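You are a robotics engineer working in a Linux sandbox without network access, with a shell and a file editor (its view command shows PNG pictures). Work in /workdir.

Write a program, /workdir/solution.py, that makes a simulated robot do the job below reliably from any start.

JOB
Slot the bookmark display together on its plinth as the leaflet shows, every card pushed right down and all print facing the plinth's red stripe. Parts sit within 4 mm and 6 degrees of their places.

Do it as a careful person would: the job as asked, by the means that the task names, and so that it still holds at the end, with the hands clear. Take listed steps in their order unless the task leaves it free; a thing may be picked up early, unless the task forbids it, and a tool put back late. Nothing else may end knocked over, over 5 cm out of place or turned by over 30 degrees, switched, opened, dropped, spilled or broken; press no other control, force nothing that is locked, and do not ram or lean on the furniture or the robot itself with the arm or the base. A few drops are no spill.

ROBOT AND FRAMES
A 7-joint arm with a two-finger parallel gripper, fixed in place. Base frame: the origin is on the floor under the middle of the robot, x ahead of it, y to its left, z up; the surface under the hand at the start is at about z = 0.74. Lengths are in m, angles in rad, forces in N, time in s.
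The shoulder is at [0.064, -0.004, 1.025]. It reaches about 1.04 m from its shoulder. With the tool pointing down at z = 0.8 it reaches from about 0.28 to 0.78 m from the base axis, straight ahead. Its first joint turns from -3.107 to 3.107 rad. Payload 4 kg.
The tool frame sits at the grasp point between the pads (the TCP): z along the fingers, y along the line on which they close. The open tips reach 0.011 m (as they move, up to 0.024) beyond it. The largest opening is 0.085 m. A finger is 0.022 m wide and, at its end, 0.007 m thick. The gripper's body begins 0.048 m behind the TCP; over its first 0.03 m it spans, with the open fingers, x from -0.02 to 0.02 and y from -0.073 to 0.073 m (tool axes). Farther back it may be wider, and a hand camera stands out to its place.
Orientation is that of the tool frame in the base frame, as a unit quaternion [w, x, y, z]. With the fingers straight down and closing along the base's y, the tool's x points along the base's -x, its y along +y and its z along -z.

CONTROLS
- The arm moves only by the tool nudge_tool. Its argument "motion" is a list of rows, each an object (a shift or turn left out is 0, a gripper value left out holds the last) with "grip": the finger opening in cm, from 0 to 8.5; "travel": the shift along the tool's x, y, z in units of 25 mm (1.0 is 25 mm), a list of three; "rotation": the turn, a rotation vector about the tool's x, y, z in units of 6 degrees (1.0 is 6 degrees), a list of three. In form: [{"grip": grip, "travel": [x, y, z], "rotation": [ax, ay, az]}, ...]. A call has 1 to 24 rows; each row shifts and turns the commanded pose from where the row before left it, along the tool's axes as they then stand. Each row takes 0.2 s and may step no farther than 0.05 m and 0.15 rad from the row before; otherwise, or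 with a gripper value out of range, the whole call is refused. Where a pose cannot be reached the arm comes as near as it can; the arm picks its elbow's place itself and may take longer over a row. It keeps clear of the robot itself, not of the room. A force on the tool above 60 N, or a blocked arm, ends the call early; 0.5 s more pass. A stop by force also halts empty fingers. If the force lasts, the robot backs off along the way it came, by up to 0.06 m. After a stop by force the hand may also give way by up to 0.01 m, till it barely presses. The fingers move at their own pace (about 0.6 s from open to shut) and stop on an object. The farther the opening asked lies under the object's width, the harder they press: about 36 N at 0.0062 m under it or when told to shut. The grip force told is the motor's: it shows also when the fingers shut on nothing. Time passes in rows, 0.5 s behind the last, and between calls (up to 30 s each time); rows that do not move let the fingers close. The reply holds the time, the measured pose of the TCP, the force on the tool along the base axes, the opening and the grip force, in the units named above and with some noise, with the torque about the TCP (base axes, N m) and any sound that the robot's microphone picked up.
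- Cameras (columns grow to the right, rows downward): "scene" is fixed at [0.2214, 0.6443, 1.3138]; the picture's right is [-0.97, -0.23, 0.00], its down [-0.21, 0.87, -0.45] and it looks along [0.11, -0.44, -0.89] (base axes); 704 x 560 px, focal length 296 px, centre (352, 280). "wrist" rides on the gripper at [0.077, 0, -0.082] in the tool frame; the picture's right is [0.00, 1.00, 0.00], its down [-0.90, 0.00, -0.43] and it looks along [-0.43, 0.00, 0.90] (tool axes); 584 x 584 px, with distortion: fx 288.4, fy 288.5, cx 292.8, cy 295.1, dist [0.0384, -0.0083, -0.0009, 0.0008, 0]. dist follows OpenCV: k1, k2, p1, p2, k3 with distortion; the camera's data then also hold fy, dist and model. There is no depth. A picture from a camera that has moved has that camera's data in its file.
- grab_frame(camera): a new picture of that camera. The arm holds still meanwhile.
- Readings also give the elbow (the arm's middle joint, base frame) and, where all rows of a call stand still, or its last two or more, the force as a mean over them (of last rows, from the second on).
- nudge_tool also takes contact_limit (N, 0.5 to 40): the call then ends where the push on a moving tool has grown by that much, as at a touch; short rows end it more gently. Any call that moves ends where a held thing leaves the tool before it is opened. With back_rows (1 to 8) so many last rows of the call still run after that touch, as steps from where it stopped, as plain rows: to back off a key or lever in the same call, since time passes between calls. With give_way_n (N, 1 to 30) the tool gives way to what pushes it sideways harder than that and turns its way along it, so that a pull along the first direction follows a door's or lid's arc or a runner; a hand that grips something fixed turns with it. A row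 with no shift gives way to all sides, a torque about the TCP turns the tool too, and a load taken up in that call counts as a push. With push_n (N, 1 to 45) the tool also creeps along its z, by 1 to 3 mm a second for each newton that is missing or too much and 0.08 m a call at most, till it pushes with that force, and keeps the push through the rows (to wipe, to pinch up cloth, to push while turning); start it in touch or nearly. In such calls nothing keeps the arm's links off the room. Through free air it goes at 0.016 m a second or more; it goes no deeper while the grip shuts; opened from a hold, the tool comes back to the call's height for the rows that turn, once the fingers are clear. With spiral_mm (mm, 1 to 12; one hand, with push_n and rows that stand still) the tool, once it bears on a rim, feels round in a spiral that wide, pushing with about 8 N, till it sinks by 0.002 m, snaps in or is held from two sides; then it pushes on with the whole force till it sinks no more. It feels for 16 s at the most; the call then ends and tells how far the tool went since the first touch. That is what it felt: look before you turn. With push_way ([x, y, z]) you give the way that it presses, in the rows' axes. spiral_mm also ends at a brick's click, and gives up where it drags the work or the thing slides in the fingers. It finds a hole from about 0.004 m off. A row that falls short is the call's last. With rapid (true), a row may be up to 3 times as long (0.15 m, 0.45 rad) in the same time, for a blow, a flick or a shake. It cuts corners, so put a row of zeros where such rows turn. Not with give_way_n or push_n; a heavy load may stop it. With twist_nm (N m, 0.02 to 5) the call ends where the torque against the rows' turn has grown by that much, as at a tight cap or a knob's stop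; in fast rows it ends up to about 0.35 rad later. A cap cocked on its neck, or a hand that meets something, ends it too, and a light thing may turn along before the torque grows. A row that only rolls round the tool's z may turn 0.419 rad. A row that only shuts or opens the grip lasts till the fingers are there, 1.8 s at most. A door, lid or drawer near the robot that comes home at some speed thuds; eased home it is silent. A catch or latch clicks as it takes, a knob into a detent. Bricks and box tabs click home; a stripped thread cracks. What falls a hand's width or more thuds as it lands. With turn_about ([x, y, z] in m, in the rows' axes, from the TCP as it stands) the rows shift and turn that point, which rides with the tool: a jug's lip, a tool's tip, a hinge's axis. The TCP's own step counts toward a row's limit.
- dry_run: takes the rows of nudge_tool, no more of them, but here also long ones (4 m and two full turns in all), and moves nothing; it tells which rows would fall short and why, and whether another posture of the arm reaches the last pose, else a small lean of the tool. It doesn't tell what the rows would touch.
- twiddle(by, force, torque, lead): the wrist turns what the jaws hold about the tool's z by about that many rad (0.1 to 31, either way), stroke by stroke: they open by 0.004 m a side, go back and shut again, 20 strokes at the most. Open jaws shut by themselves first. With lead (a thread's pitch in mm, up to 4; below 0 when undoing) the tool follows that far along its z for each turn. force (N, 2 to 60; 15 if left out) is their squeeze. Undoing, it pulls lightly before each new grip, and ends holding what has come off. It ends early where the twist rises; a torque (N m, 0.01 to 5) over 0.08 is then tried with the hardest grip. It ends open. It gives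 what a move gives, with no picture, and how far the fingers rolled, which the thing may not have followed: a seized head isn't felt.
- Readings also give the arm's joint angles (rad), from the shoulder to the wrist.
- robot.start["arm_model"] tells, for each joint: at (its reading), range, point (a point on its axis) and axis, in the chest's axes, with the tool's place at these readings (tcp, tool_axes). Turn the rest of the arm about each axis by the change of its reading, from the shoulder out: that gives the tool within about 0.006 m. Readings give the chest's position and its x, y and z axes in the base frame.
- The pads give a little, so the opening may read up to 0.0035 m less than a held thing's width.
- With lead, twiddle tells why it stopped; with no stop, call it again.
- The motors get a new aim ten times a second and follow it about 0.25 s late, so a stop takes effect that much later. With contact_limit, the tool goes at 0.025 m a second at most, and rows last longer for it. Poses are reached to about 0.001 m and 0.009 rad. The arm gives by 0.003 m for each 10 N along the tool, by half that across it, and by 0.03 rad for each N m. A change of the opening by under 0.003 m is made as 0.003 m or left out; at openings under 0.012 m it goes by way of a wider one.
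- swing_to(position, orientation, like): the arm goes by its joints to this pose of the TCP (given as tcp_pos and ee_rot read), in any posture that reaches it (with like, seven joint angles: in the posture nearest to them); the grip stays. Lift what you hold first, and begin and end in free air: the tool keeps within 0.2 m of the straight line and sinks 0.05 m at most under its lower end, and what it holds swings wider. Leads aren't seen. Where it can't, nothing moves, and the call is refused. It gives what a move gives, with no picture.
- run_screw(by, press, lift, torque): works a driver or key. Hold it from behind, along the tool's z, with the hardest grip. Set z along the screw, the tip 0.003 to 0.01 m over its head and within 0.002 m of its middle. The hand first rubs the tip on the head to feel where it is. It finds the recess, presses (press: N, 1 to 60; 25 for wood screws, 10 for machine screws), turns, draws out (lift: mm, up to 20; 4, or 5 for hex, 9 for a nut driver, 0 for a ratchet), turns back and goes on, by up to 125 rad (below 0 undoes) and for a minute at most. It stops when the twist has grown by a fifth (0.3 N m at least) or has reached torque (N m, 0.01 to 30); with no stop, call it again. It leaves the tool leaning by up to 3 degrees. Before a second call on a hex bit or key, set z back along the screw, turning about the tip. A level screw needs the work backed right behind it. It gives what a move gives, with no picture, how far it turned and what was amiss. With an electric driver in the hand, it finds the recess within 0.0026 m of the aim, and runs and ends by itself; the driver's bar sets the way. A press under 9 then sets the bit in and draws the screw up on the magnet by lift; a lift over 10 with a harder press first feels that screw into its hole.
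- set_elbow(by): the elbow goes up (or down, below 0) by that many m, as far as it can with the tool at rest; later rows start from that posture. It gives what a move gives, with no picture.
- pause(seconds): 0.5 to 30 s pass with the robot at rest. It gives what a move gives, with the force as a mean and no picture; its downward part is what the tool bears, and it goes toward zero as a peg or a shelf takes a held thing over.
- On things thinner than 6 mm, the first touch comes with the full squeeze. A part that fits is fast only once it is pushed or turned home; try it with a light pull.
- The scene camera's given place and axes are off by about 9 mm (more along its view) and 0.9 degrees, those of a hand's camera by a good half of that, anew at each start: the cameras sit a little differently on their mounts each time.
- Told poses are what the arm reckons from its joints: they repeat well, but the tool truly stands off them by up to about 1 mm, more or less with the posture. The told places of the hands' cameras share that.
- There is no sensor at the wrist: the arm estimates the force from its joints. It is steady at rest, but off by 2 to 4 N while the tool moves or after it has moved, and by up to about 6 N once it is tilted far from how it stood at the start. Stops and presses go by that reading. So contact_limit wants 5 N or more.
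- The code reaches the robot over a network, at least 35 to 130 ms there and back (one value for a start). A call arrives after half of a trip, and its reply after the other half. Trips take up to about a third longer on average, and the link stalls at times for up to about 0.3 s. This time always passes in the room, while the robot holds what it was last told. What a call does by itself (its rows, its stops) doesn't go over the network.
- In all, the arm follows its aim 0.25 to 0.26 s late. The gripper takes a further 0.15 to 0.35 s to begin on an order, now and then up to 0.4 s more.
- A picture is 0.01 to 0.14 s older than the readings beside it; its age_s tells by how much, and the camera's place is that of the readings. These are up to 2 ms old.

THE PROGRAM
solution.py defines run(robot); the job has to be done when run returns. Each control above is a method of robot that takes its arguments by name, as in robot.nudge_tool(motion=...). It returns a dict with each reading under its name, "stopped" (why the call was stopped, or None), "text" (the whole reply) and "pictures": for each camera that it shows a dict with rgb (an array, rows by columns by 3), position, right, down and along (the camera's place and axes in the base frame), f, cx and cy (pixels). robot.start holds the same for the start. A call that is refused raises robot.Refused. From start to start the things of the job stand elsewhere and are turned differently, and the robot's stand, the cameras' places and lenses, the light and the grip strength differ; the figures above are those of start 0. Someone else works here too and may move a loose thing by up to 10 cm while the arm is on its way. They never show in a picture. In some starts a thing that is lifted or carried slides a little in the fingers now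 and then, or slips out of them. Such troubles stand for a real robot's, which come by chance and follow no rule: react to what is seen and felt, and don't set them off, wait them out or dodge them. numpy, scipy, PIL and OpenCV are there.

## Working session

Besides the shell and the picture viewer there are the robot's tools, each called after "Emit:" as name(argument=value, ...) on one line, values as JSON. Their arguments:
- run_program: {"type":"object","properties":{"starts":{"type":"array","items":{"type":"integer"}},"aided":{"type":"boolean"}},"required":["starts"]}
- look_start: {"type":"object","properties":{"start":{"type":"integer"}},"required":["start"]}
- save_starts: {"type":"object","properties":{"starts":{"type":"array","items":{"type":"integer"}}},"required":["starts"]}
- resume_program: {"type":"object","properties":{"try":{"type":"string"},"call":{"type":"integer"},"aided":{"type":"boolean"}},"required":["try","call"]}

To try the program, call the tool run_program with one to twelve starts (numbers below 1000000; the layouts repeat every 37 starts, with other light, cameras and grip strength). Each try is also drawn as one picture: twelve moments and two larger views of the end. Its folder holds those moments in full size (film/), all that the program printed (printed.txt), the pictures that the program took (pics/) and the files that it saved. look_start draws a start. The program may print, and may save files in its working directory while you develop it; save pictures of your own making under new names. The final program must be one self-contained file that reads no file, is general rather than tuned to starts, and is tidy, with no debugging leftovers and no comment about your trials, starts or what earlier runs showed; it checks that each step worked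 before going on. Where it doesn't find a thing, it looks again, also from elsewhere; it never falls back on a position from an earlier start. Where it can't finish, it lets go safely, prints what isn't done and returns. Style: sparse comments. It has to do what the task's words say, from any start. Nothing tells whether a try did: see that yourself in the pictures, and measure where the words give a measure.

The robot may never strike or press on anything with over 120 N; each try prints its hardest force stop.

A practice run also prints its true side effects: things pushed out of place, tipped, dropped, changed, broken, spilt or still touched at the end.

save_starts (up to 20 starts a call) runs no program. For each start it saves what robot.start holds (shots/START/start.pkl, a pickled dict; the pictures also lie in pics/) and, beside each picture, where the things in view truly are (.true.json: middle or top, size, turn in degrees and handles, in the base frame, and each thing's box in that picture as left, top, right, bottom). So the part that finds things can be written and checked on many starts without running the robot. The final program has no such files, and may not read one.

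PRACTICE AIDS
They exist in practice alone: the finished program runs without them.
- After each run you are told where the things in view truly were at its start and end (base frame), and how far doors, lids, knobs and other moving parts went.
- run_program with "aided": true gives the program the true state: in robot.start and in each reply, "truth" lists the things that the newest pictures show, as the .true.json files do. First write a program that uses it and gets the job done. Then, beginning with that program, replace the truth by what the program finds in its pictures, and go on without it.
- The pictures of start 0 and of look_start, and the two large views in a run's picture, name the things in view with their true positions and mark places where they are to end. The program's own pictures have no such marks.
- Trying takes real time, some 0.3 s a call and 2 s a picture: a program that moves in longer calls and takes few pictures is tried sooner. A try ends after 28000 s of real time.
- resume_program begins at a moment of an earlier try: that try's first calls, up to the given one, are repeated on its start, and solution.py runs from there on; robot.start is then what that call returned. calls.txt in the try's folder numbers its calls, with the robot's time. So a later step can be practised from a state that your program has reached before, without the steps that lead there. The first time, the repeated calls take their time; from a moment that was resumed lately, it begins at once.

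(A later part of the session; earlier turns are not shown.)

```bash
cd /workdir; cat src/d_find.py src/d_hunt.py src/d_plan.py
```

```text
# Logs of red over green and of blue over green, against the table's, and how far they may stray.
HUES = dict(side=(-0.81, 0.18, 0.2), yellow=(0.13, -0.89, 0.2), orange=(0.49, -0.55, 0.17), red=(0.85, 0.08, 0.2),
            header=(-0.44, 0.52, 0.2), divider=(-0.09, 0.17, 0.07), plinth=(-0.09, 0.17, 0.07), stripe=(0.45, 0.14, 0.2),
            leaflet=(-0.09, 0.2, 0.08), kraft=(0.03, -0.08, 0.15))
WOOD = (0.12, -0.23)


def likeness(view, hue):
    """How like the hue each pixel is, from 0 to 1."""
    logs = np.log(cv2.GaussianBlur(view.rgb, (0, 0), 0.8) + 8)
    chroma = logs[..., ::2] - logs[..., 1:2]
    wood = (np.abs(chroma - WOOD) < (0.12, 0.1)).all(2) & (logs[..., 1] > np.log(70))
    table, level = (np.median(chroma[wood], 0), np.median(logs[..., 1][wood])) if wood.any() else (WOOD, 5.0)
    *centre, spread = HUES[hue]
    like = np.exp(-0.5 * np.sum((chroma - table - centre) ** 2, 2) / spread ** 2)
    floor = {"divider": -0.65, "plinth": -0.1, "leaflet": -0.4}.get(hue)
    return np.float32(like if floor is None else like * np.clip((logs[..., 1] - level - floor) / 0.2, 0, 1))


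def marks_of(kind, T):
    """Points that show a part's colour and points just outside of it, as (hue, point, weight)."""
    if kind == "plinth":
        grid = np.array([(x, y, 0) for x in (-94, -76, -40, 0, 40, 76, 94) for y in (-81, -57, -20, 20, 63, 81)]) * MM
        outside = (np.abs(grid[:, :2]) > (0.085, 0.072)).any(1)
        groups = [(kind, grid[~outside], 1), (kind, grid[outside], -1),
                  ("stripe", [(x * MM, -66.8 * MM, 0) for x in range(-70, 71, 20)], 1)]
    elif kind == "leaflet":
        grid = np.array([(x, 0, z) for x in (-225, *range(-195, 196, 65), 225) for z in (-15, 15, 60, 120)]) * MM
        inside = SLABS[kind].distance(grid) < 0
        groups = [(kind, grid[inside], 1), (kind, grid[~inside], -1)]
    else:
        heights = np.arange(0.78, 0.98, 0.012) - T[2, 3]
        grid = np.array([(x, 0, z) for x in np.arange(-7, 8) * 0.012 for z in heights])
        depth = SLABS[kind].depth_at(grid[:, ::2])
        outside = np.array([cv2.pointPolygonTest(cv2.convexHull(np.float32(OUTLINES[kind])), (x / MM, z / MM), True)
                            for x, _, z in grid])
        groups = [(kind, grid[(depth > 4 * MM) & (outside < 22)], 1), (kind, grid[(outside < -3) & (outside > -15)], -1)]
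    trust = 0.25 if kind == "divider" else 1
    return [(hue, point, trust * sign / len(points)) for hue, points, sign in groups for point in apply(T, points)]


def search(views, parts, height, centre, radius, count=4):
    """The likeliest poses, by colour, of a body that stands upright within the radius of the centre."""
    cell, pad = 5 * MM, 50
    half = int(radius / cell)
    axis = np.arange(-half - pad, half + pad + 1) * cell
    floor = np.stack(np.meshgrid(axis + centre[0], axis + centre[1], 0, indexing="ij"), -1)[:, :, 0]
    marks = [mark for kind, T in put(pose((0, 0, height)), parts) if kind in HUES for mark in marks_of(kind, T)]
    likes = {hue: [likeness(view, hue) for view in views] for hue in {mark[0] for mark in marks}}
    layers = {}
    for level in {round(point[2] / MM) for _, point, _ in marks}:
        points = floor + (0, 0, level * MM)
        uvs = [view.project(points) for view in views]
        seen = [view.in_frame(uv) & ~view.behind_hand(points) for view, uv in zip(views, uvs)]
        for hue in likes:
            total = sum(sample(like, uv) * shown for like, uv, shown in zip(likes[hue], uvs, seen))
            layers[hue, level] = np.float32(total / np.maximum(sum(seen), 1))
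    yaws = np.arange(0, 360, 3) * DEG
    size = 2 * half + 1
    scores = np.zeros((len(yaws), size, size), np.float32)
    for score, yaw in zip(scores, yaws):
        turned = apply(flat_pose(0, 0, 0, yaw), [point for _, point, _ in marks])
        for (hue, point, weight), (i, j) in zip(marks, np.round(turned[:, :2] / cell).astype(int) + pad):
            score += np.float32(weight) * layers[hue, round(point[2] / MM)][i:i + size, j:j + size]
    poses = []
    for _ in range(count):
        k, i, j = np.unravel_index(scores.argmax(), scores.shape)
        poses.append(flat_pose(*floor[i + pad, j + pad, :2], height, yaws[k]))
        scores[np.abs(wrap(yaws - yaws[k])) < 10 * DEG, max(i - 3, 0):i + 4, max(j - 3, 0):j + 4] = -1
    return poses


class Hold:
    """A card between the fingers, seen edge-on. The flutes and corners of its cut edge, and the tip of
    its silhouette, show how it has slid since the first view.

    A slide is a shift along the tool's x, y and z and a turn about its y."""

    ANGLES = np.arange(-32, 18, 0.1) * DEG
    LIKELY = np.array([0.6 * MM, MM, 0.02, 1 * DEG])

    def __init__(self, view, kind, card):
        card = pose(turn=np.cross(card[:3, 1] * np.sign(card[1, 1]), (0, 1, 0))) @ card
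        self.first = self.card = card = shifted(card, (0, -card[1, 3], 0))
        self.slide, self.match = np.zeros(4), 1.0
        self.corners = apply(card, SLABS[kind].corners)
        self.eye = apply(inv(view.tool), view.camera[:3, 3]) * (1, 0, 1)
        rim = apply(card, SLABS[kind].rim(0.05 * MM)[0])
        bins = np.round(self.bearing(rim) / (0.25 * DEG))
        order = np.lexsort((np.linalg.norm(rim - self.eye, axis=1), bins))
        band = rim[order[np.unique(bins[order], return_index=True)[1]]][:-5]
        band = band[(band[:, 0] > 0.016) & (self.bearing(band) > -52 * DEG)]
        self.band = band + np.array([(0, y, 0) for y in (-MM, 0, MM)])[:, None]
        self.pattern = self.patterns(view, self.grey(view), self.slide[None])[0]

    def bearing(self, points):
        rays = points - self.eye
        return np.arctan2(rays[..., 0], rays[..., 2])

    @staticmethod
    def moved(points, slides):
        x, y, z = points.reshape(-1, 3).T.astype(np.float32)
        along, across, down, turn = slides.T[:, :, None].astype(np.float32)
        return np.stack([along + x * np.cos(turn) + z * np.sin(turn), across + y,
                         down + z * np.cos(turn) - x * np.sin(turn)], -1)

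    @staticmethod
    def grey(view):
        return np.log(cv2.GaussianBlur(view.rgb.mean(2), (0, 0), 0.8) + 15)

    def patterns(self, view, grey, slides):
        level = sample(grey, view.pixels(apply(inv(view.camera) @ view.tool, self.moved(self.band, slides))))
        level = level.reshape(-1, self.band.shape[1])
        return unit((level - cv2.GaussianBlur(level, (0, 1), 10)).reshape(len(slides), -1))

    def tips(self, view, slides):
        """How clearly the picture shows the card's silhouette ending where each slide has it end."""
        fan = self.eye + 0.15 * np.column_stack([np.sin(self.ANGLES), 0 * self.ANGLES, np.cos(self.ANGLES)])
        lines = fan + np.array([(0, y, 0) for y in (-0.008, 0, 0.008)])[:, None]
        left, middle, right = np.log(sample(view.rgb, view.project(apply(view.tool, lines))) + 15)
        odd = np.minimum(np.minimum(*(np.linalg.norm(middle - beside, axis=1) for beside in (left, right))), 0.8)
        ending = np.convolve(odd, np.repeat((-1, 0, 1), (15, 1, 15)) / 15, "same")
        return np.interp(self.bearing(self.moved(self.corners, slides)).max(1), self.ANGLES[15:-15], ending[15:-15])

    def update(self, view):
        grey = self.grey(view)

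        def merits(slides):
            return self.patterns(view, grey, slides) @ self.pattern - 0.012 * np.log1p((slides / self.LIKELY) ** 2).sum(1)

        def grid(spans, counts):
            return np.stack(np.meshgrid(*map(np.linspace, -spans, spans, counts)), -1).reshape(-1, 4)

        slides = grid(np.array([1.5 * MM, 0, 0.024, 8 * DEG]), (5, 1, 61, 21)) + (0, 0, 0.015, 0)
        slides = np.vstack([self.slide, slides[np.argsort(-merits(slides) - 0.25 * self.tips(view, slides))[:12]]])
        for size in (1, 1, 0.5, 0.5, 0.25, 0.25, 0.12):
            near = slides[:, None] + grid(size * np.array([0.5 * MM, 0.4 * MM, 0.5 * MM, 0.5 * DEG]), (3, 3, 3, 3))
            slides = near[np.arange(len(slides)), merits(near.reshape(-1, 4)).reshape(len(slides), -1).argmax(1)]
        self.slide = slides[np.argmax(merits(slides) + 0.25 * self.tips(view, slides))]
        self.match = self.patterns(view, grey, self.slide[None])[0] @ self.pattern
        self.card = pose(self.slide[:3] * (1, 0, 1), (0, self.slide[3], 0)) @ self.first


class Clues:
    """What one view shows of a card that may lie anyhow: edges and colours that the known solids don't explain."""

    def __init__(self, view, kind, solids):
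        lens = np.array([(view.focal[0], 0, view.centre[0]), (0, view.focal[1], view.centre[1]), (0, 0, 1)])
        self.eye, self.lens = view.camera[:3, 3], lens @ inv(view.camera)[:3]
        self.size = np.array(view.rgb.shape[1::-1])

        def straightened(image):
            return cv2.undistort(image, lens, np.array(view.dist, float))

        def colour(hue, gaps):
            like = cv2.morphologyEx(straightened(likeness(view, hue)), cv2.MORPH_CLOSE, np.ones((gaps, gaps)))
            return np.minimum(4 * like - 1, 0.6)

        rays = np.stack(np.meshgrid(*map(np.arange, self.size), 1), -1)[:, :, 0] @ inv(self.lens[:, :3]).T
        self.depth = np.where(view.behind_hand(self.eye + rays) | ~view.in_frame(view.project(self.eye + rays)), 0, 2.0)
        self.depth[[0, -1]] = self.depth[:, [0, -1]] = 0
        alike, white = np.zeros((2, *self.depth.shape), bool)
        for other, T in solids:
            if other in SLABS and other != "groove":
                eye, ways = apply(inv(T), self.eye), rays @ T[:3, :3]
                far = -eye[1] / (ways[..., 1] + 1e-9)
                inside = SLABS[other].depth_at(eye[::2] + far[..., None] * ways[..., ::2]) > 0
                hit = inside & (far > 0) & (far < self.depth)
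                self.depth[hit], alike[hit], white[hit] = far[hit], other == kind, other in ("block", "leaflet")

        kraft, front = colour("kraft", 5), colour(kind, 5 if kind in ("side", "divider") else 25)
        front = np.minimum(front, ~(alike | (white & (kind == "divider"))))
        logs = np.log(straightened(view.rgb) + 15)
        logs = cv2.GaussianBlur(logs, (0, 0), 0.9) - 0.7 * cv2.GaussianBlur(logs, (0, 0), 2.5)
        doubled = ((cv2.Sobel(logs, cv2.CV_32F, 1, 0) + 1j * cv2.Sobel(logs, cv2.CV_32F, 0, 1)) ** 2).mean(2)
        doubled /= np.abs(doubled) + 0.09 ** 2
        back = np.minimum(kraft, white) - gaussian_filter(np.abs(doubled), 3)
        self.faces = np.stack([front, front if kind in ("side", "divider") else back])

        fresh = np.float32(cv2.dilate(np.uint8((front > 0.3) | ((kraft > 0.3) & ((self.depth > 1) | white))), np.ones((7, 7))))
        fresh = np.maximum(fresh, 0.15) * (self.depth > 0)
        known = np.concatenate([apply(T, EDGES[other].points) for other, T in solids if other in EDGES])
        for at in known[view.sees(known, solids)] @ self.lens[:, :3].T + self.lens[:, 3]:
            cv2.circle(fresh, np.round(at[:2] / at[2]).astype(int).tolist(), 3, 0.15, -1)
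        self.edges = {blur: gaussian_filter(doubled * fresh, blur) * np.hypot(1, blur / 1.5) for blur in (1, 2, 4, 8)}

    def pixels(self, at):
        """Rows, columns and whether in view, for points in the picture's homogeneous coordinates."""
        column, row = (np.clip(at[..., i] / np.maximum(at[..., 2], 0.01) + 0.5, 0, self.size[i] - 1).astype(int) for i in (0, 1))
        return row, column, at[..., 2] < self.depth[row, column] + 4 * MM

    def merits(self, poses, rim, ways, face, blur):
        seen_as = np.float32(self.lens @ poses)
        row, column, seen = self.pixels(apply(seen_as, face))
        facing = (unit(self.eye - poses[:, :3, 3]) * poses[:, :3, 1]).sum(1)
        colour = seen * self.faces[(facing > 0).astype(int)[:, None], row, column]
        at, ways = apply(seen_as, rim), ways @ seen_as[:, :, :3].swapaxes(1, 2)
        row, column, seen = self.pixels(at)
        du, dv = (ways[..., i] * at[..., 2] - at[..., i] * ways[..., 2] for i in (0, 1))
        edge = self.edges[blur][row, column]
        along = seen * np.minimum((edge.real * (dv * dv - du * du) - edge.imag * 2 * du * dv) / (du * du + dv * dv + 1e-12), 0.8)
        return np.minimum(0.15 + 1.5 * np.abs(facing), 1) * (along.mean(1) + 0.6 * colour.mean(1))


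def hunt(views, kind, solids, centre, scatter, guesses):
    """The likeliest poses of a card that lies anyhow, about `scatter` from the centre: random ones, refined."""
    clues, slab = [Clues(view, kind, solids) for view in views], SLABS[kind]
    rim, ways, face = map(np.float32, (*slab.rim(7 * MM), slab.face(19 * MM)))
    random = np.random.default_rng(len(views))

    def lowest(poses):
        return apply(poses, slab.hull)[..., 2].min(1)

    def merits(poses, blur):
        every = max(1, blur // 2)
        total = np.concatenate([sum(clue.merits(part, rim[::every], ways[::every], face[::every], blur) for clue in clues)
                                for part in np.array_split(poses, len(poses) // 500 + 1)])
        return total / len(clues) - 30 * np.maximum(TABLE_Z - lowest(poses), 0)

    def ranked(poses, blur, count):
        sunk = np.clip(-clearance(solids, apply(poses, face)) / MM, 0, 3).mean(1)
        poses = poses[np.argsort(0.2 * sunk - merits(poses, blur))]
        corners, free, kept = apply(poses, slab.hull), np.ones(len(poses), bool), []
        while free.any() and len(kept) < count:
            kept.append(free.argmax())
            free &= np.abs(corners - corners[kept[-1]]).max((1, 2)) > 12 * MM
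        return poses[kept]

    many = 400000
    poses = (pose(turn=random.normal(0, 1, (many, 3)) * (1, 1, 0) * random.choice((0.15, 0.9), (many, 1)))
             @ pose(turn=np.outer(random.uniform(0, 2 * np.pi, many), (0, 0, 1)))
             @ pose(turn=np.outer(random.choice((-1, 1), many), (np.pi / 2, 0, 0))) @ pose(-slab.middle))
    poses[:, :2, 3] += centre[:2] + random.normal(0, scatter, (many, 2))
    poses[:, 2, 3] += TABLE_Z + random.exponential(0.02, many) - lowest(poses)
    poses = poses[np.argsort(-merits(poses, 8))[:3000]]
    for count, blur, size in ((1000, 8, 6), (500, 4, 4), (300, 4, 3), (150, 2, 2), (80, 2, 2), (60, 2, 1), (30, 1, 1), (20, 1, 0.5)):
        steps = random.normal(0, size, (40, 6)) * np.repeat((MM, DEG), 3)
        steps[:4] = np.pi * np.eye(6)[2:] * (0, 0, 0, 1, 1, 1)
        trials = ranked(poses, blur, count)[:, None] @ pose(slab.middle + steps[:, :3], steps[:, 3:]) @ pose(-slab.middle)
        poses = trials[np.arange(len(trials)), merits(trials.reshape(-1, 4, 4), blur).reshape(len(trials), -1).argmax(1)]
    return [*ranked(poses, 1, 4), *guesses]


OPEN = 0.014
BACK_OFF = pose((0, 0, -0.06))


class Seat:
    """A card's place in a base. It starts to slot in at `entry` over that, and counts as in within `play`.

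    With a cant, it goes in corner first."""

    def __init__(self, base, local, entry, play=3.5 * MM, force=15, cant=0.0):
        self.base, self.local, self.entry, self.play, self.force, self.cant = base, local, entry, play, force, cant

    @property
    def pose(self):
        return self.base.pose @ self.local

    def above(self, height):
        return self.base.pose @ pose((0, 0, height), (0, self.cant * np.clip(height / self.entry, 0, 1), 0)) @ self.local

    def gap(self, T):
        """How high the higher end of a card at this pose is over the seat."""
        ends = [(x, 0, 0) for x in (-SIDE_X * MM, SIDE_X * MM)]
        return (apply(T, ends) - apply(self.pose, ends))[:, 2].max()


def rests_of(slab):
    """The poses in which a card stands firmly on one of its edges along the x axis, and how far each is from upright."""
    weight = slab.face(5 * MM).mean(0)
    for a, b in zip(slab.hull, np.roll(slab.hull, -1, 0)):
        angle = np.arctan2(b[2] - a[2], b[0] - a[0])
        T = pose(turn=(0, angle, 0)) @ pose(-(a + b) / 2)
        if abs(apply(T, weight)[0]) < np.linalg.norm(b - a) / 2 - 8 * MM:
            yield T, abs(angle)


def line(a, b, step):
    """Poses from a to b."""
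    shift, turn = b[:3, 3] - a[:3, 3], turn_of(inv(a) @ b)
    shares = np.linspace(0, 1, int((np.linalg.norm(shift) + 0.12 * np.linalg.norm(turn)) / step) + 2)[:, None]
    return pose(shares * shift) @ a @ pose(turn=shares * turn)


class Grasp:
    """`approach` is the open hand's pose in the card's frame and `held` the card's in the shut hand's.

    A pitched hand gets one finger under the edge of a lying card, which then tips up between the pads."""

    def __init__(self, approach, held, opening, cost):
        self.approach, self.held, self.opening, self.cost = approach, held, opening, cost
        self.lift = self.seat = None


class Planner:
    """Finds a way to take a loose card by its faces and stand it in a free groove, touching nothing else."""

    def __init__(self, arm, card, room, holders):
        self.arm, self.card, self.room, self.holders = arm, card, room, holders
        self.slab = SLABS[card.kind]
        self.rests = list(rests_of(self.slab))
        self.skin = np.vstack([EDGES[card.kind].points[::2], self.slab.face(7 * MM)])
        self.sunk = np.minimum(clearance(room, apply(card.pose, self.skin)), 0) - 1.2 * MM

    def margins(self, poses, opening, card=None):
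        """How far the hand keeps off everything, the card at that pose included."""
        centres, radii = hand_spheres(opening)
        points = apply(poses, centres)
        solids = self.room + ([] if card is None else [(self.card.kind, card)])
        return (np.minimum(clearance(solids, points), points[..., 2] - TABLE_Z + MM) - radii).min(-1)

    def open_to_above(self, T, opening, card):
        """Whether the open hand can come down and in along its fingers to that pose."""
        back = T @ BACK_OFF
        return (self.margins(line(T, back, 5 * MM), opening, card).min() > 0.5 * MM
                and self.margins(line(back, shifted(back, (0, 0, 0.2)), 0.01), opening, card).min() > 4 * MM
                and self.arm.can_reach(T) and self.arm.can_reach(back))

    def passes(self, tools, cards):
        """Whether the shut hand and the card can go through these poses without shoving anything."""
        return self.margins(tools, 4 * MM).min() > 0 and np.sum(clearance(self.room, apply(cards, self.skin)) < self.sunk) < 4

    def grasps(self):
        points, ways = Slab(self.slab.hull[:, ::2] / MM).rim(10 * MM, 3 * MM)
        edges = pose(points, np.outer(-np.arctan2(ways[:, 2], ways[:, 0]), (0, 1, 0)))
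        pad = np.array(list(product(np.arange(-10, 11, 2.5), [0], np.arange(-21, 0, 2.5)))) * MM
        shove, found = 5 * np.linalg.norm(self.card.pose[:2, 1]), []
        for slant, pitch, depth in product(range(-45, 46, 15), (0, 12, 24, 33, 42, 52), (8, 13, 20, 30)):
            if pitch and (abs(slant) > 30 or depth > 20):
                continue
            slant, pitch, depth = slant * DEG, pitch * DEG, depth * MM
            rise = (depth + 11 * MM * abs(np.tan(slant))) * np.tan(pitch)
            opening = round(max(rise + 4 * MM / np.cos(pitch) + 3 * MM + depth / 6, OPEN - MM), 3)
            for side, flip in product((1, -1) if pitch else (1,), (0, np.pi)):
                start = edges @ pose(turn=(0, slant, 0))
                area = (self.slab.depth_at(apply(start, pad + (0, 0, depth))[..., ::2]) > 0).mean(1)
                start, area = start[area > 0.25], area[area > 0.25]
                turned = pose(turn=(0, 0, flip))
                approach = start @ pose(turn=(side * pitch, 0, 0)) @ pose((0, side * rise / 2, depth - fingertip(opening))) @ turned
                held = inv(start @ pose((0, 0, depth - fingertip(4 * MM))) @ turned)
                margin = self.margins(self.card.pose @ approach, opening)
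                cost = pitch / (15 * DEG) + (shove if pitch else 0) + 4 * (1 - area) + 3 * np.maximum(1 - margin / (4 * MM), 0) + abs(slant)
                found += [Grasp(approach[i], held[i], opening, cost[i]) for i in np.flatnonzero(margin > 0.5 * MM)]
        return found

    def lift(self, grasp):
        """The tool's way out with the card: tipping it about its far edge, then clear of what is round it."""
        T, card = self.card.pose @ grasp.approach, self.card.pose
        far = pose(apply(inv(grasp.held), (0, 0, apply(grasp.held, self.slab.hull)[:, 2].max())))
        lying, gripped = card @ far, T @ grasp.held @ far
        cards = line(lying, shifted(gripped, (lying - gripped)[:3, 3]), 5 * MM) @ inv(far)
        arc = (cards @ inv(grasp.held) - T)[:, :3, 3]
        tipping = shifted(T, arc - np.linspace(arc[0], 0, len(arc)))
        if not self.passes(tipping, cards):
            return None
        tipped, up = tipping[-1], np.array([0, 0, 1])
        for way in (up, unit(up - T[2, 1] * T[:3, 1]), -T[:3, 2]):
            out = shifted(tipped, 0.1 * way)
            path = np.concatenate([line(tipped, out, 5 * MM), line(out, shifted(out, (0, 0, 0.15)), 0.01)])
            if way[2] > 0.3 and self.arm.can_reach(out) and self.passes(path, path @ grasp.held):
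                return tipping[1:], out

    def seats(self, held):
        """The free grooves, and ways to stand the card in them, each with its cost."""
        for holder, (rest, askew), facing in product(self.holders, self.rests, (0, np.pi)):
            for across in holder.free_grooves():
                local = flat_pose(0, across, 0, facing) @ rest
                fingers = local[:3, :3] @ held[2, :3]
                lean = np.arctan2(fingers[0], -fingers[2])
                if abs(lean) < 95 * DEG:
                    seat = Seat(holder, local, 0.026, play=0.01, force=8, cant=np.copysign(5 * DEG, lean))
                    yield seat, lean ** 2 + (5 + 2 * askew if askew else 0)

    def can_stand(self, held, seat):
        T = seat.pose @ inv(held)
        over = seat.above(0.06) @ inv(held)
        later = seat.pose @ pointing_down(self.card.grip, 0)
        return (self.margins(line(T, shifted(T, (0, 0, 0.2)), 0.01), OPEN).min() > 4 * MM
                and (seat.local[2, 2] < 0.99 or self.margins(later, OPEN) > -3 * MM)
                and self.open_to_above(T, OPEN, seat.pose) and self.arm.can_reach(over))

    def best_seat(self, held, limit=np.inf):
        options = sorted(self.seats(held), key=lambda option: option[1])
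        return next(((seat, cost) for seat, cost in options if cost < limit and self.can_stand(held, seat)), (None, np.inf))

    def best_grasp(self):
        best, least = None, np.inf
        rated = [(grasp.cost + min((cost for _, cost in self.seats(grasp.held)), default=np.inf), grasp) for grasp in self.grasps()]
        for bound, grasp in sorted(rated, key=lambda pair: pair[0]):
            if bound > least - 0.5:
                break
            if self.open_to_above(self.card.pose @ grasp.approach, grasp.opening, self.card.pose):
                grasp.lift = self.lift(grasp)
                if grasp.lift:
                    grasp.seat, cost = self.best_seat(grasp.held, least - grasp.cost)
                    if grasp.seat:
                        best, least = grasp, grasp.cost + cost
        return best
```

```bash
cd /workdir; cat dev/dbg.py dev/inject.py dev/xlib.py dev/res.py dev/ed.py dev/sh2.py dev/t42.py; ls runs | tail -20
```

```text
import pickle, sys
np.set_printoptions(precision=1, suppress=True, linewidth=200)
SHOTS = []
LAST = {}
LOG = open('log.txt', 'w')
def log(*a, **k): print(*a, file=LOG, flush=True, **k)
def both(*a): print(*a); log(*a)
def p6(T): return np.r_[T[:3, 3] * 1000, turn_of(T) / DEG]
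_feel = Arm.feel_down
def feel(self, *a): print('  feel', LAST['card']); return _feel(self, *a)
Arm.feel_down = feel
def callers():
    f, out = sys._getframe(2), []
    while f:
        if isinstance(f.f_locals.get('self'), Job) and not f.f_code.co_name.startswith('<') and f.f_code.co_name != 'g': out.append(f.f_code.co_name)
        f = f.f_back
    return out
def keep(view, arm, tag):
    job = LAST['job']
    SHOTS.append(dict(rgb=cv2.imencode('.png', view.rgb.astype(np.uint8))[1], told=view.told, tool=view.tool, opening=view.opening, mount=view.mount, tag=tag,
        focal=view.focal, centre=view.centre, dist=view.dist, time=arm.reading['time'], aim=arm.aim, truth=LAST.get('truth'), card=LAST.get('card'),
        plinth=job.plinth.pose, cards=[(c.kind, c.pose, c.base is job.plinth) for c in job.cards], holders=[h.pose for h in job.holders],
        leaflet=job.leaflet.pose, bases=[(None, None) if c.base is None else ((job.plinth, *job.holders).index(c.base), c.base.cards[c]) for c in job.cards]))
    log(f'[{len(SHOTS) - 1}] {tag} t={arm.reading["time"]} call={LAST["calls"]}')
_look = Arm.look
def look(self):
    view = _look(self); keep(view, self, '<'.join(callers()[:3])); return view
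Arm.look = look
_scene = Job.scene
def scene(self):
    view = _scene(self); keep(view, self.arm, 'scene'); return view
Job.scene = scene
def truth_off(kind, T):
    """True middle in the estimated frame (mm), true tilt, yaw error."""
    ts = [t for t in LAST.get('truth') or [] if t['name'].startswith('display' if kind == 'plinth' else kind)]
    if not ts or kind == 'groove' or T is None: return ''
    mid = np.array([0, 0, -0.006]) if kind == 'plinth' else np.insert((SLABS[kind].outline.min(0) + SLABS[kind].outline.max(0)) / 2, 1, 0)
    t = min(ts, key=lambda t: np.linalg.norm(t['centre'] - apply(T, mid)))
    yaw = wrap((t['yaw'] + (90 if kind in ('side', 'divider') else 0)) * DEG - yaw_of(T)) / DEG
    return f"true{(apply(inv(T), t['centre']) - mid) * 1000} yaw {yaw:.1f} tilt {np.degrees(np.arccos(min(T[2, 2], 1))):.0f}/{t.get('tilt', 0)}"
_fit = Fit.__init__
def fit(self, views, parts, guess, *a, **k):
    _fit(self, views, parts, guess, *a, **k)
    log('    fit', parts[0][0], len(parts), f'{self.share:.2f} {self.count}', p6(inv(guess) @ self.pose), truth_off(parts[0][0], self.pose @ parts[0][1]))
Fit.__init__ = fit
_upd = Hold.update
def upd(self, view):
    _upd(self, view)
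    log(f'    hold {self.match:.2f} ', self.slide / (MM, MM, MM, DEG), truth_off(LAST['card'].split()[0], view.tool @ self.card))
Hold.update = upd
_cal = calibrate
def calibrate(*a):
    r = _cal(*a); log('    cal', p6(r[0]), f'{r[2]:.2f}', truth_off('plinth', r[1])); return r
def traced(name, short=False):
    f = getattr(Job, name)
    def g(self, *a, **k):
        if name == 'place': LAST['card'] = a[0].name; log('=====', a[0].name)
        try: r = f(self, *a, **k)
        except Dropped:
            log(f'  {name} DROPPED')
            if name == 'still_held': LAST['drop'] = self.arm.tool; both('DROP', LAST['card'], callers()[:3], 't', self.arm.reading['time'], self.arm.reading['tcp_pos'], 'call', LAST['calls'])
            raise
        if name != 'still_held':
            log(f'  {name} ->', r if isinstance(r, (bool, np.bool_, type(None))) else 'ok')
            if short and (r is None or (isinstance(r, (bool, np.bool_)) and not r)): print('  no', name, LAST['card'], 'call', LAST['calls'])
        return r
    setattr(Job, name, g)
for n in ('place', 'still_held', 'take_stock', 'fetch'): traced(n)
for n in ('grab', 'lift', 'press', 'sight', 'seated', 'carry', 'locate', 'insert'): traced(n, True)
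_gap = Seat.gap
def gap(self, T):
    r = _gap(self, T); log(f'    gap {r * 1000:.1f} F', LAST['job'].arm.force); return r
Seat.gap = gap
import time as _time
def announced(name):
    f = getattr(Job, name)
    def g(self, card, *a):
        t0, c0 = self.arm.reading['time'], LAST['calls']
        log('--', name)
        try: return f(self, card, *a)
        finally: print(f'  {name} {card.name} calls {c0}-{LAST["calls"]} {self.arm.reading["time"] - t0:.0f}s', 'base', None if card.base is None else (self.plinth, *self.holders).index(card.base), truth_off(card.kind, card.pose) if name == 'seek' else '')
    setattr(Job, name, g)
for n in ('seek', 'rescue', 'stand', 'shove'):
    if hasattr(Job, n): announced(n)
_bg = Planner.best_grasp
def bg(self, *a):
    t0 = _time.time(); g = _bg(self, *a)
    if g is None: both(f'  plan none {_time.time() - t0:.0f}s')
    else: both(f'  plan cost {g.cost:.1f} open {g.opening} pitch {np.degrees(np.arcsin(g.approach[1,2])):.0f} at', g.approach[:3,3]*1000, f'askew {np.degrees(np.arccos(g.seat.local[2,2])):.0f} lean {np.degrees(np.arccos(-(g.seat.pose @ inv(g.held))[2,2])):.0f} {_time.time() - t0:.0f}s')
    return g
Planner.best_grasp = bg
_job = Job.__init__
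def job_init(self, robot):
    LAST['job'] = self; LAST['calls'] = 0
    for name in ('nudge_tool', 'swing_to', 'pause', 'set_elbow', 'grab_frame', 'dry_run'):
        def wrapper(_f=getattr(robot, name), _n=name, **kw):
            LAST['calls'] += 1
            try: r = _f(**kw)
            except robot.Refused as e:
                both('  refused', _n, callers()[:2], str(e)[:40] if _n == 'swing_to' else str(e)[:200]); log(kw); LAST['calls'] -= 1; raise
            if _n == 'swing_to': log('    swing like', np.round(kw['like'], 2).tolist(), 'got', np.round(r['joint angles'], 2).tolist())
            if _n == 'grab_frame': LAST['truth'] = r.get('truth')
            elif _n != 'dry_run' and (r['stopped'] or 'out of reach' in r['text']):
                log('   ', _n, len(kw.get('motion', [])), kw.get('contact_limit'), 'tcp', r['tcp_pos'], 'F', r['wrist_force'], 'o', r['opening'], 'STOP', str(r['stopped'])[:90], [l for l in r['text'].split('\n') if 'reach' in l or 'joint angles' in l] if 'out of reach' in r['text'] else '')
                if 'out of reach' in r['text'] or (r['stopped'] and not kw.get('contact_limit') and 'left the tool' not in r['stopped'] and not kw.get('push_n')): print('  stop', callers()[:3], str(r['stopped'])[:60], 'call', LAST['calls'])
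            return r
        setattr(robot, name, wrapper)
    _job(self, robot)
Job.__init__ = job_init
_run = run
def run(robot):
    try:
        _run(robot)
    finally:
        pickle.dump(SHOTS, open('shots.pkl', 'wb'))
        print('t', LAST['job'].arm.reading['time'], 'calls', LAST['calls'])

# practice only: opens the fingers once, at a random point of one carry
_init0 = Job.__init__
def init_inject(self, robot):
    _init0(self, robot)
    rng = np.random.default_rng(int(np.asarray(robot.start['pictures']['scene']['rgb'], np.int64).sum()) + SALT)
    state = dict(card=self.cards[rng.choice(CHOICE)].name, rows=int(rng.integers(0, 3) if rng.random() < 0.45 else rng.integers(3, 24)))
    nudge = robot.nudge_tool
    def wrapped(**kw):
        names = []
        f = sys._getframe(1)
        while f: names.append(f.f_code.co_name); f = f.f_back
        if state['card'] == LAST.get('card') and state['rows'] is not None and 'travel' in names and 'carry' in names:
            rows = kw['motion']
            if len(rows) < 24: state['rows'] = min(state['rows'], len(rows) - 1)
            if state['rows'] < len(rows):
                i, state['rows'] = state['rows'], None
                i = min(i, 18)
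                nudge(motion=rows[:i] + [dict(rows[i], grip=1.2)] + rows[i + 1:i + 4] + [{}] * 2)
                r = dict(nudge(motion=[{'grip': 0}]))
                r['stopped'] = 'the held thing left the tool'
                return r
            state['rows'] -= len(rows)
        return nudge(**kw)
    robot.nudge_tool = wrapped
Job.__init__ = init_inject
_place = Job.place
def place_once(self, card):
    _place(self, card)
    if 'drop' in LAST: raise Unfinished('(test ends here) recovered')
Job.place = place_once


import pickle
def boot(robot, run, start, call=10 ** 9):
    """A Job in the state of a stored shot."""
    first = pickle.load(open(f'/workdir/shots/{start % 37}/start.pkl', 'rb'))
    for key in ('arm_model', 'chest position'): robot.start.setdefault(key, first[key])
    if 'tcp_pos' not in robot.start: robot.start.update(robot.pause(seconds=0.5))
    job = Job(robot)
    s = pickle.load(open(f'/workdir/runs/{run}/shots.pkl', 'rb'))
    s = [x for x in s if x['tool'] is not None and x['time'] <= robot.start['time'] + 0.5][-1]
    job.arm.mount = s['mount']
    job.plinth.stand_at(s['plinth'])
    for h, T in zip(job.holders, s['holders']): h.stand_at(T)
    if s.get('leaflet') is not None: job.leaflet.stand_at(s['leaflet'])
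    for i, (c, (k, T, placed)) in enumerate(zip(job.cards, s['cards'])):
        if 'bases' in s:
            b, local = s['bases'][i]
            c.move_to(None if b is None else (job.plinth, *job.holders)[b], local)
        elif placed: c.move_to(job.plinth, c.seat.local)
        c.pose = T
    LAST['card'] = s['card']
    return job
def truth(job, kind):
    job.arm.look()
    ts = [t for t in LAST['truth'] if t['name'].startswith(kind)]
    print('   ', kind, [(t['centre'], t['yaw'], t.get('tilt')) for t in ts], 'tcp', job.arm.reading['tcp_pos'], 'F', job.arm.reading['wrist_force'])
    return ts[0] if ts else None

CASES = {'023_start0': 95, '024_start4': 60, '024_start6': 38, '024_start8': 36, '026_start25': 133, '031_start1': 38, '031_start3': 112, '031_start7': 109,
         '031_start9': 88, '031_start12': 163, '031_start15': 136, '031_start16': 181, '031_start18': 62, '031_start20': 111}
def which(robot):
    import glob, json, os
    cases = dict(CASES)
    if os.path.exists('/workdir/dev/cases.json'): cases.update(json.load(open('/workdir/dev/cases.json')))
    def t(r, c): return float(open(f'/workdir/runs/{r}/calls.txt').read().split('\n')[c - 1].split()[1])
    return min(cases, key=lambda r: abs(t(r, cases[r]) - robot.start['time']))
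def run(robot):
    r = which(robot)
    job = boot(robot, r, int(r.split('start')[1]))
    card = next(c for c in job.cards if c.name == LAST['card'])
    print(r, card.name)
    card.move_to(None)
    card.pose = shifted(card.pose, (job.arm.tool[:3, 3] - card.middle) * (1, 1, 0))
    try:
        job.release()
        job.place(card)
    except Unfinished as why:
        print('Not done:', why)
    finally:
        pickle.dump(SHOTS, open('shots.pkl', 'wb'))
        print('t', job.arm.reading['time'], 'calls', LAST['calls'])
def sub(f,a,b):
    s=open(f).read(); assert s.count(a)==1,(f,a,s.count(a)); open(f,'w').write(s.replace(a,b))
G,V,A,F,H,P,J=('/workdir/src/'+n+'.py' for n in ('a_geom','b_view','c_arm','d_find','d_hunt','d_plan','e_job'))
exec(open('/workdir/dev/off.py').read())
ims=[]
for a in sys.argv[3:]:
    run,idx=a.split(':'); S=shots(run)
    for i in map(int,idx.split(',')):
        s=S[i]; im=bgr(view(s)); ims.append(label(cv2.resize(im,(584,584)) if im.shape[0]!=584 else im,f"{run[9:]}:{i} {s['tag']}"))
show(ims,int(sys.argv[1]),float(sys.argv[2]))
exec(open('/workdir/dev/off.py').read())
class R: pass
def state(r,i):
    S=shots(r); s=S[i]
    robot=R(); robot.start=pickle.load(open(f"/workdir/shots/{int(r.split('start')[1])%37}/start.pkl",'rb'))
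    job=Job(robot); job.arm.mount=s['mount']; job.plinth.stand_at(s['plinth'])
    for h,T in zip(job.holders,s['holders']): h.stand_at(T)
    if s['leaflet'] is not None: job.leaflet.stand_at(s['leaflet'])
    for c,(k,T,_),(b,local) in zip(job.cards,s['cards'],s['bases']):
        c.move_to(None if b is None else (job.plinth,*job.holders)[b],local); c.pose=T
    return job,[c for c in job.cards if c.name==s['card']][0],S
if __name__=='__main__':
    r=sys.argv[1]; S=shots(r); idx=[i for i,s in enumerate(S) if s['tag'].startswith('rescue')]; print(idx)
    job,card,S=state(r,idx[1]); P=job.planner(card)
    for h in job.holders:
        for a in h.free_grooves():
            for f in (0,np.pi):
                S0=h.pose@flat_pose(0,a,0,f); print(a,f,[round(P.margins(S0@pointing_down(card.grip,hd),OPEN)*1000,1) for hd in (0,np.pi)])
    show([label(bgr(view(S[i])),i) for i in (idx[0]-1,idx[0],idx[1]-2,idx[1],idx[1]+1,idx[2]-2)],3,0.75)
041_start9
042_start12
043_start16
044_start15
045_start20
046_start15
047_start9
048_start15
049_start0
049_start19
049_start21
049_start22
049_start23
049_start24
049_start26
049_start27
049_start28
049_start4
049_start6
049_start8
```

```bash
cd /workdir; cat runs/049_start27/printed.txt; grep -n "" runs/049_start27/log.txt | sed -n '/DROP/,$p' | cut -c1-220 | head -90
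```

```text
  no lift side card 2 call 62
DROP orange tier ['carry', 'fetch', 'place'] t 207.3 [0.6012, 0.3111, 0.9938] call 123
  refused swing_to ['look_round', 'seek'] it found no way there; nothing moved
  refused swing_to ['look_round', 'seek'] it found no way there; nothing moved
  stop ['look_round', 'seek', 'place'] None call 146
  refused swing_to ['look_round', 'seek'] it found no way there; nothing moved
  refused swing_to ['look_round', 'seek'] it found no way there; nothing moved
  stop ['look_round', 'seek', 'place'] None call 156
  refused swing_to ['look_round', 'seek'] it found no way there; nothing moved
  refused swing_to ['look_round', 'seek'] it found no way there; nothing moved
  stop ['look_round', 'seek', 'place'] None call 166
  refused swing_to ['look_round', 'seek'] it found no way there; nothing moved
  refused swing_to ['look_round', 'seek'] it found no way there; nothing moved
  stop ['look_round', 'seek', 'place'] None call 176
  seek orange tier calls 125-179 181s base None true[ 146.   162.8 -176.4] yaw 79.7 tilt 90/0
Not done: the orange tier fell and was not found
t 391.0 calls 179
180:  still_held DROPPED
181:DROP orange tier ['carry', 'fetch', 'place'] t 207.3 [0.6012, 0.3111, 0.9938] call 123
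182:  carry DROPPED
183:  fetch DROPPED
184:-- seek
185:    swing like [0.81, 0.81, -0.0, 0.71, 0.35, 1.66, 1.48] got [0.8, 0.81, -0.02, 0.71, 0.37, 1.66, 1.47]
186:[41] look_round<seek<place t=218.9 call=127
187:    swing like [0.52, 0.99, -0.0, 0.3, 0.0, 1.71, 0.0] got [0.53, 0.98, 0.06, 0.3, -0.05, 1.71, 0.01]
188:[42] look_round<seek<place t=224.2 call=129
189:    swing like [0.23, 0.81, -0.0, 0.71, -0.35, 1.66, -1.48] got [0.23, 0.81, 0.02, 0.7, -0.36, 1.66, -1.48]
190:[43] look_round<seek<place t=229.4 call=131
191:    swing like [1.04, 0.59, -0.0, 1.17, 0.51, 1.51, -1.83] got [1.05, 0.59, 0.02, 1.16, 0.5, 1.51, -1.82]
192:[44] crossview<wide_views<seek t=232.9 call=133
193:    swing like [0.32, -0.49, -0.0, 2.36, 0.0, 0.66, 0.0] got [0.32, -0.49, 0.01, 2.36, -0.0, 0.66, 0.01]
194:[45] overview<wide_views<seek t=239.2 call=135
195:    swing like [1.19, -0.49, -0.0, 2.36, 0.0, 0.66, 0.0] got [1.16, -0.49, -0.02, 2.35, -0.02, 0.67, 0.03]
196:[46] overview<wide_views<seek t=242.3 call=137
197:    swing like [0.46, 0.59, -0.0, 1.17, -0.51, 1.51, 1.83] got [0.48, 0.59, 0.03, 1.16, -0.52, 1.52, 1.84]
198:[47] crossview<wide_views<seek t=248.6 call=139
199:    fit plinth 5 0.75 6415 [ 0.3  0.3 -0.6  0.  -0.  -0.2] true[-0.1  0.3  0.6] yaw 0.5 tilt 0/0
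200:    fit groove 4 0.74 1987 [-0.1  0.7 -0.9 -0.  -0.  -0.5] 
201:    fit groove 6 0.72 5168 [ 0.3  1.  -1.5  0.   0.   0. ] 
202:    fit leaflet 1 0.87 1232 [-0.4  0.2  0.5 -0.   0.   0. ] 
203:  take_stock -> None
204:    fit orange 1 0.73 402 [ -5.7   6.3   0.8  -8.5   1.  -13.4] true[ 197.2  122.8 -178.8] yaw 79.8 tilt 91/0
205:    fit orange 1 0.66 332 [-6.9 -5.   5.5 -4.5  4.9  0.1] true[ 219.3    5.5 -171.7] yaw 91.6 tilt 100/0
206:    fit orange 1 0.39 141 [-9.7 -3.1 -1.1 -2.3 -0.  -2. ] true[ 235.9   40.6 -185.7] yaw 83.1 tilt 93/0
207:    fit orange 1 0.59 416 [-5.2  4.9  1.9  4.2  0.9 -0.8] true[268.4 -58.7  78.5] yaw 68.6 tilt 99/0
208:    fit orange 1 0.33 1530 [-2.8  4.   1.3 -1.9 -0.2  1.2] true[62.6  3.3 -0.8] yaw -1.3 tilt 2/0
209:    fit orange 1 0.13 1191 [ 2.3 -2.  -2.   3.1  2.9 -0.1] true[196.9 -11.    7.4] yaw -26.5 tilt 4/0
210:    swing like [0.95, 1.09, -0.0, 0.28, 0.46, 1.25, 1.36] got [0.95, 1.1, 0.06, 0.26, 0.4, 1.26, 1.38]
211:[48] look_round<seek<place t=267.5 call=141
212:  refused swing_to ['look_round', 'seek'] it found no way there; nothing moved
213:{'position': [0.768606322078647, 0.5982509292540055, 1.04], 'orientation': [np.float64(-0.05814830189747822), np.float64(0.9256370945537442), np.float64(0.3384031836909814), np.float64(0.15905354268406133)], 'like': 
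214:    swing like [0.9, 1.12, 0.05, 0.22, 0.32, 1.32, 1.1] got [0.9, 1.06, -0.03, 0.32, 0.41, 1.25, 1.06]
215:    swing like [0.85, 1.14, 0.04, 0.17, 0.24, 1.38, 0.82] got [0.85, 1.05, -0.04, 0.3, 0.33, 1.29, 0.78]
216:    swing like [0.8, 1.16, 0.02, 0.13, 0.16, 1.44, 0.55] got [0.79, 1.03, -0.06, 0.32, 0.26, 1.31, 0.51]
217:    swing like [0.75, 1.18, 0.01, 0.08, 0.08, 1.51, 0.27] got [0.74, 1.03, -0.09, 0.3, 0.18, 1.36, 0.25]
218:  refused swing_to ['look_round', 'seek'] it found no way there; nothing moved
219:{'position': [0.768606322078647, 0.5982509292540055, 1.04], 'orientation': [np.float64(-0.05814830189747822), np.float64(0.9256370945537442), np.float64(0.3384031836909814), np.float64(0.15905354268406133)], 'like': 
220:    nudge_tool 11 None tcp [0.7248, 0.5683, 1.0391] F [0.5, -2.5, 1.0] o 0.014 STOP None ['joint angles: [0.745, 1.196, -0.042, 0.038, 0.162, 1.262, 0.056]', 'out of reach, approached as far as the arm can: row 7 (ro
221:[49] look_round<seek<place t=276.7 call=147
222:    swing like [0.45, 1.09, -0.0, 0.28, -0.46, 1.25, -1.36] got [0.45, 1.1, -0.01, 0.28, -0.45, 1.25, -1.36]
223:[50] look_round<seek<place t=281.8 call=149
224:    fit orange 1 0.58 236 [-1.3  0.8  0.8  4.7  1.   3.7] true[ 213.6 -139.7  102.2] yaw 79.5 tilt 98/0
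225:    fit orange 1 0.56 269 [ 0.  -0.1  2.3  1.8 -0.6 -1.2] true[ 243.9   58.3 -146.5] yaw 70.5 tilt 110/0
226:    fit orange 1 0.64 178 [-1.6 -5.9  1.9 -5.6  1.5 -0.4] true[ 214.    90.7 -156.1] yaw 79.9 tilt 100/0
227:    fit orange 1 0.66 207 [ 1.3 -2.1  0.4  0.9  0.8 -1.1] true[ 229.2  100.9 -138.3] yaw 67.8 tilt 104/0
228:    fit orange 1 0.86 319 [ -0.9  17.1   0.1  -0.9   0.1 -13.9] true[ 166.8  152.3 -176.7] yaw 79.4 tilt 90/0
229:    swing like [0.94, 1.08, -0.0, 0.29, 0.45, 1.27, 1.38] got [0.94, 1.08, 0.02, 0.3, 0.43, 1.26, 1.38]
230:[51] look_round<seek<place t=303.4 call=151
231:  refused swing_to ['look_round', 'seek'] it found no way there; nothing moved
232:{'position': [0.7573438393381133, 0.5897105236507879, 1.04], 'orientation': [np.float64(-0.05821251904483076), np.float64(0.9255003802608629), np.float64(0.3387769054748086), np.float64(0.15903005087204744)], 'like':
233:    swing like [0.89, 1.1, 0.01, 0.25, 0.35, 1.32, 1.1] got [0.89, 1.07, 0.0, 0.29, 0.36, 1.3, 1.09]
234:    swing like [0.85, 1.13, 0.01, 0.2, 0.26, 1.39, 0.83] got [0.85, 1.03, -0.01, 0.33, 0.3, 1.29, 0.79]
235:    swing like [0.8, 1.15, 0.01, 0.14, 0.17, 1.45, 0.55] got [0.79, 1.05, -0.03, 0.28, 0.22, 1.36, 0.53]
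236:    swing like [0.75, 1.17, 0.0, 0.09, 0.09, 1.51, 0.28] got [0.74, 1.02, -0.05, 0.32, 0.14, 1.35, 0.26]
237:  refused swing_to ['look_round', 'seek'] it found no way there; nothing moved
238:{'position': [0.7573438393381133, 0.5897105236507879, 1.04], 'orientation': [np.float64(-0.05821251904483076), np.float64(0.9255003802608629), np.float64(0.3387769054748086), np.float64(0.15903005087204744)], 'like':
239:    nudge_tool 11 None tcp [0.7198, 0.5639, 1.0402] F [-0.2, -2.5, 2.6] o 0.014 STOP None ['joint angles: [0.744, 1.185, -0.017, 0.045, 0.131, 1.281, 0.045]', 'out of reach, approached as far as the arm can: row 7 (r
240:[52] look_round<seek<place t=312.7 call=157
241:    swing like [0.46, 1.08, -0.0, 0.29, -0.45, 1.27, -1.38] got [0.45, 1.09, -0.05, 0.28, -0.4, 1.27, -1.39]
242:[53] look_round<seek<place t=317.8 call=159
243:    fit orange 1 0.59 308 [-4.4 12.4  3.1  0.3  2.5 -8.4] true[269.1 -66.2  73. ] yaw 67.6 tilt 100/0
244:    fit orange 1 0.70 248 [-0.7  3.8  1.   3.4 -0.9  1.9] true[ 235.4 -111.2   92.4] yaw 80.3 tilt 103/0
245:    fit orange 1 0.59 287 [-1.7  1.5  0.7  9.1 -0.4  6.6] true[ 239.5 -108.4   99.1] yaw 79.8 tilt 106/0
246:    fit orange 1 0.54 378 [-3.7  3.5 -4.4  3.8 -2.2  0. ] true[273.7 -60.3  64.6] yaw 65.3 tilt 102/0
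247:    fit orange 1 1.00 281 [ 2.2  8.3 -1.5 -0.6 -0.2 -6.2] true[ 147.7  162.2 -174. ] yaw 79.6 tilt 90/0
248:    swing like [0.94, 1.08, -0.0, 0.28, 0.44, 1.3, 1.4] got [0.94, 1.08, 0.05, 0.28, 0.39, 1.3, 1.41]
249:[54] look_round<seek<place t=340.6 call=161
250:  refused swing_to ['look_round', 'seek'] it found no way there; nothing moved
251:{'position': [0.7510682862637247, 0.5825847452319459, 1.04], 'orientation': [np.float64(-0.05809016899195432), np.float64(0.9257607083606093), np.float64(0.3380648701089069), np.float64(0.1590747834208709)], 'like': 
252:    swing like [0.9, 1.11, 0.04, 0.23, 0.31, 1.36, 1.13] got [0.9, 1.05, 0.04, 0.31, 0.32, 1.3, 1.1]
253:    swing like [0.85, 1.13, 0.03, 0.18, 0.23, 1.41, 0.84] got [0.85, 1.04, 0.02, 0.31, 0.25, 1.32, 0.82]
254:    swing like [0.8, 1.15, 0.02, 0.13, 0.16, 1.47, 0.56] got [0.8, 1.04, 0.01, 0.3, 0.18, 1.35, 0.54]
255:    swing like [0.75, 1.17, 0.01, 0.08, 0.08, 1.52, 0.28] got [0.75, 1.03, -0.01, 0.29, 0.1, 1.38, 0.26]
256:  refused swing_to ['look_round', 'seek'] it found no way there; nothing moved
257:{'position': [0.7510682862637247, 0.5825847452319459, 1.04], 'orientation': [np.float64(-0.05809016899195432), np.float64(0.9257607083606093), np.float64(0.3380648701089069), np.float64(0.1590747834208709)], 'like': 
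258:    nudge_tool 11 None tcp [0.718, 0.5604, 1.039] F [-0.1, -1.3, 2.2] o 0.014 STOP None ['joint angles: [0.74, 1.185, -0.003, 0.038, 0.11, 1.302, 0.045]', 'out of reach, approached as far as the arm can: row 8 (row 8
259:[55] look_round<seek<place t=350.1 call=167
260:    swing like [0.46, 1.08, -0.0, 0.28, -0.44, 1.3, -1.4] got [0.45, 1.08, -0.06, 0.28, -0.38, 1.3, -1.4]
261:[56] look_round<seek<place t=355.2 call=169
262:    fit orange 1 0.61 176 [-0.3 -2.5  3.9 -3.2  0.7 -0.9] true[ 216.2  126.7 -132.2] yaw 61.4 tilt 105/0
263:    fit orange 1 0.55 378 [-4.3  2.9 -1.3 -0.6  0.6 -1.2] true[273.  -62.2  64.8] yaw 65.4 tilt 102/0
264:    fit orange 1 0.41 314 [-4.4  5.4  1.7 -0.6  1.2 -4.2] true[270.9 -70.4  63.4] yaw 64.3 tilt 96/0
265:    fit orange 1 0.56 255 [-0.6 -2.4  2.6 -2.3  0.1 -2.1] true[ 247.2   61.2 -140.8] yaw 70.1 tilt 108/0
266:    fit orange 1 1.00 223 [ 0.6  0.3  2.3  0.  -0.  -0.4] true[ 146.   162.8 -176.4] yaw 79.7 tilt 90/0
267:    swing like [0.94, 1.08, -0.0, 0.29, 0.44, 1.3, 1.39] got [0.95, 1.09, 0.04, 0.27, 0.4, 1.31, 1.4]
268:[57] look_round<seek<place t=376.2 call=171
269:  refused swing_to ['look_round', 'seek'] it found no way there; nothing moved
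```

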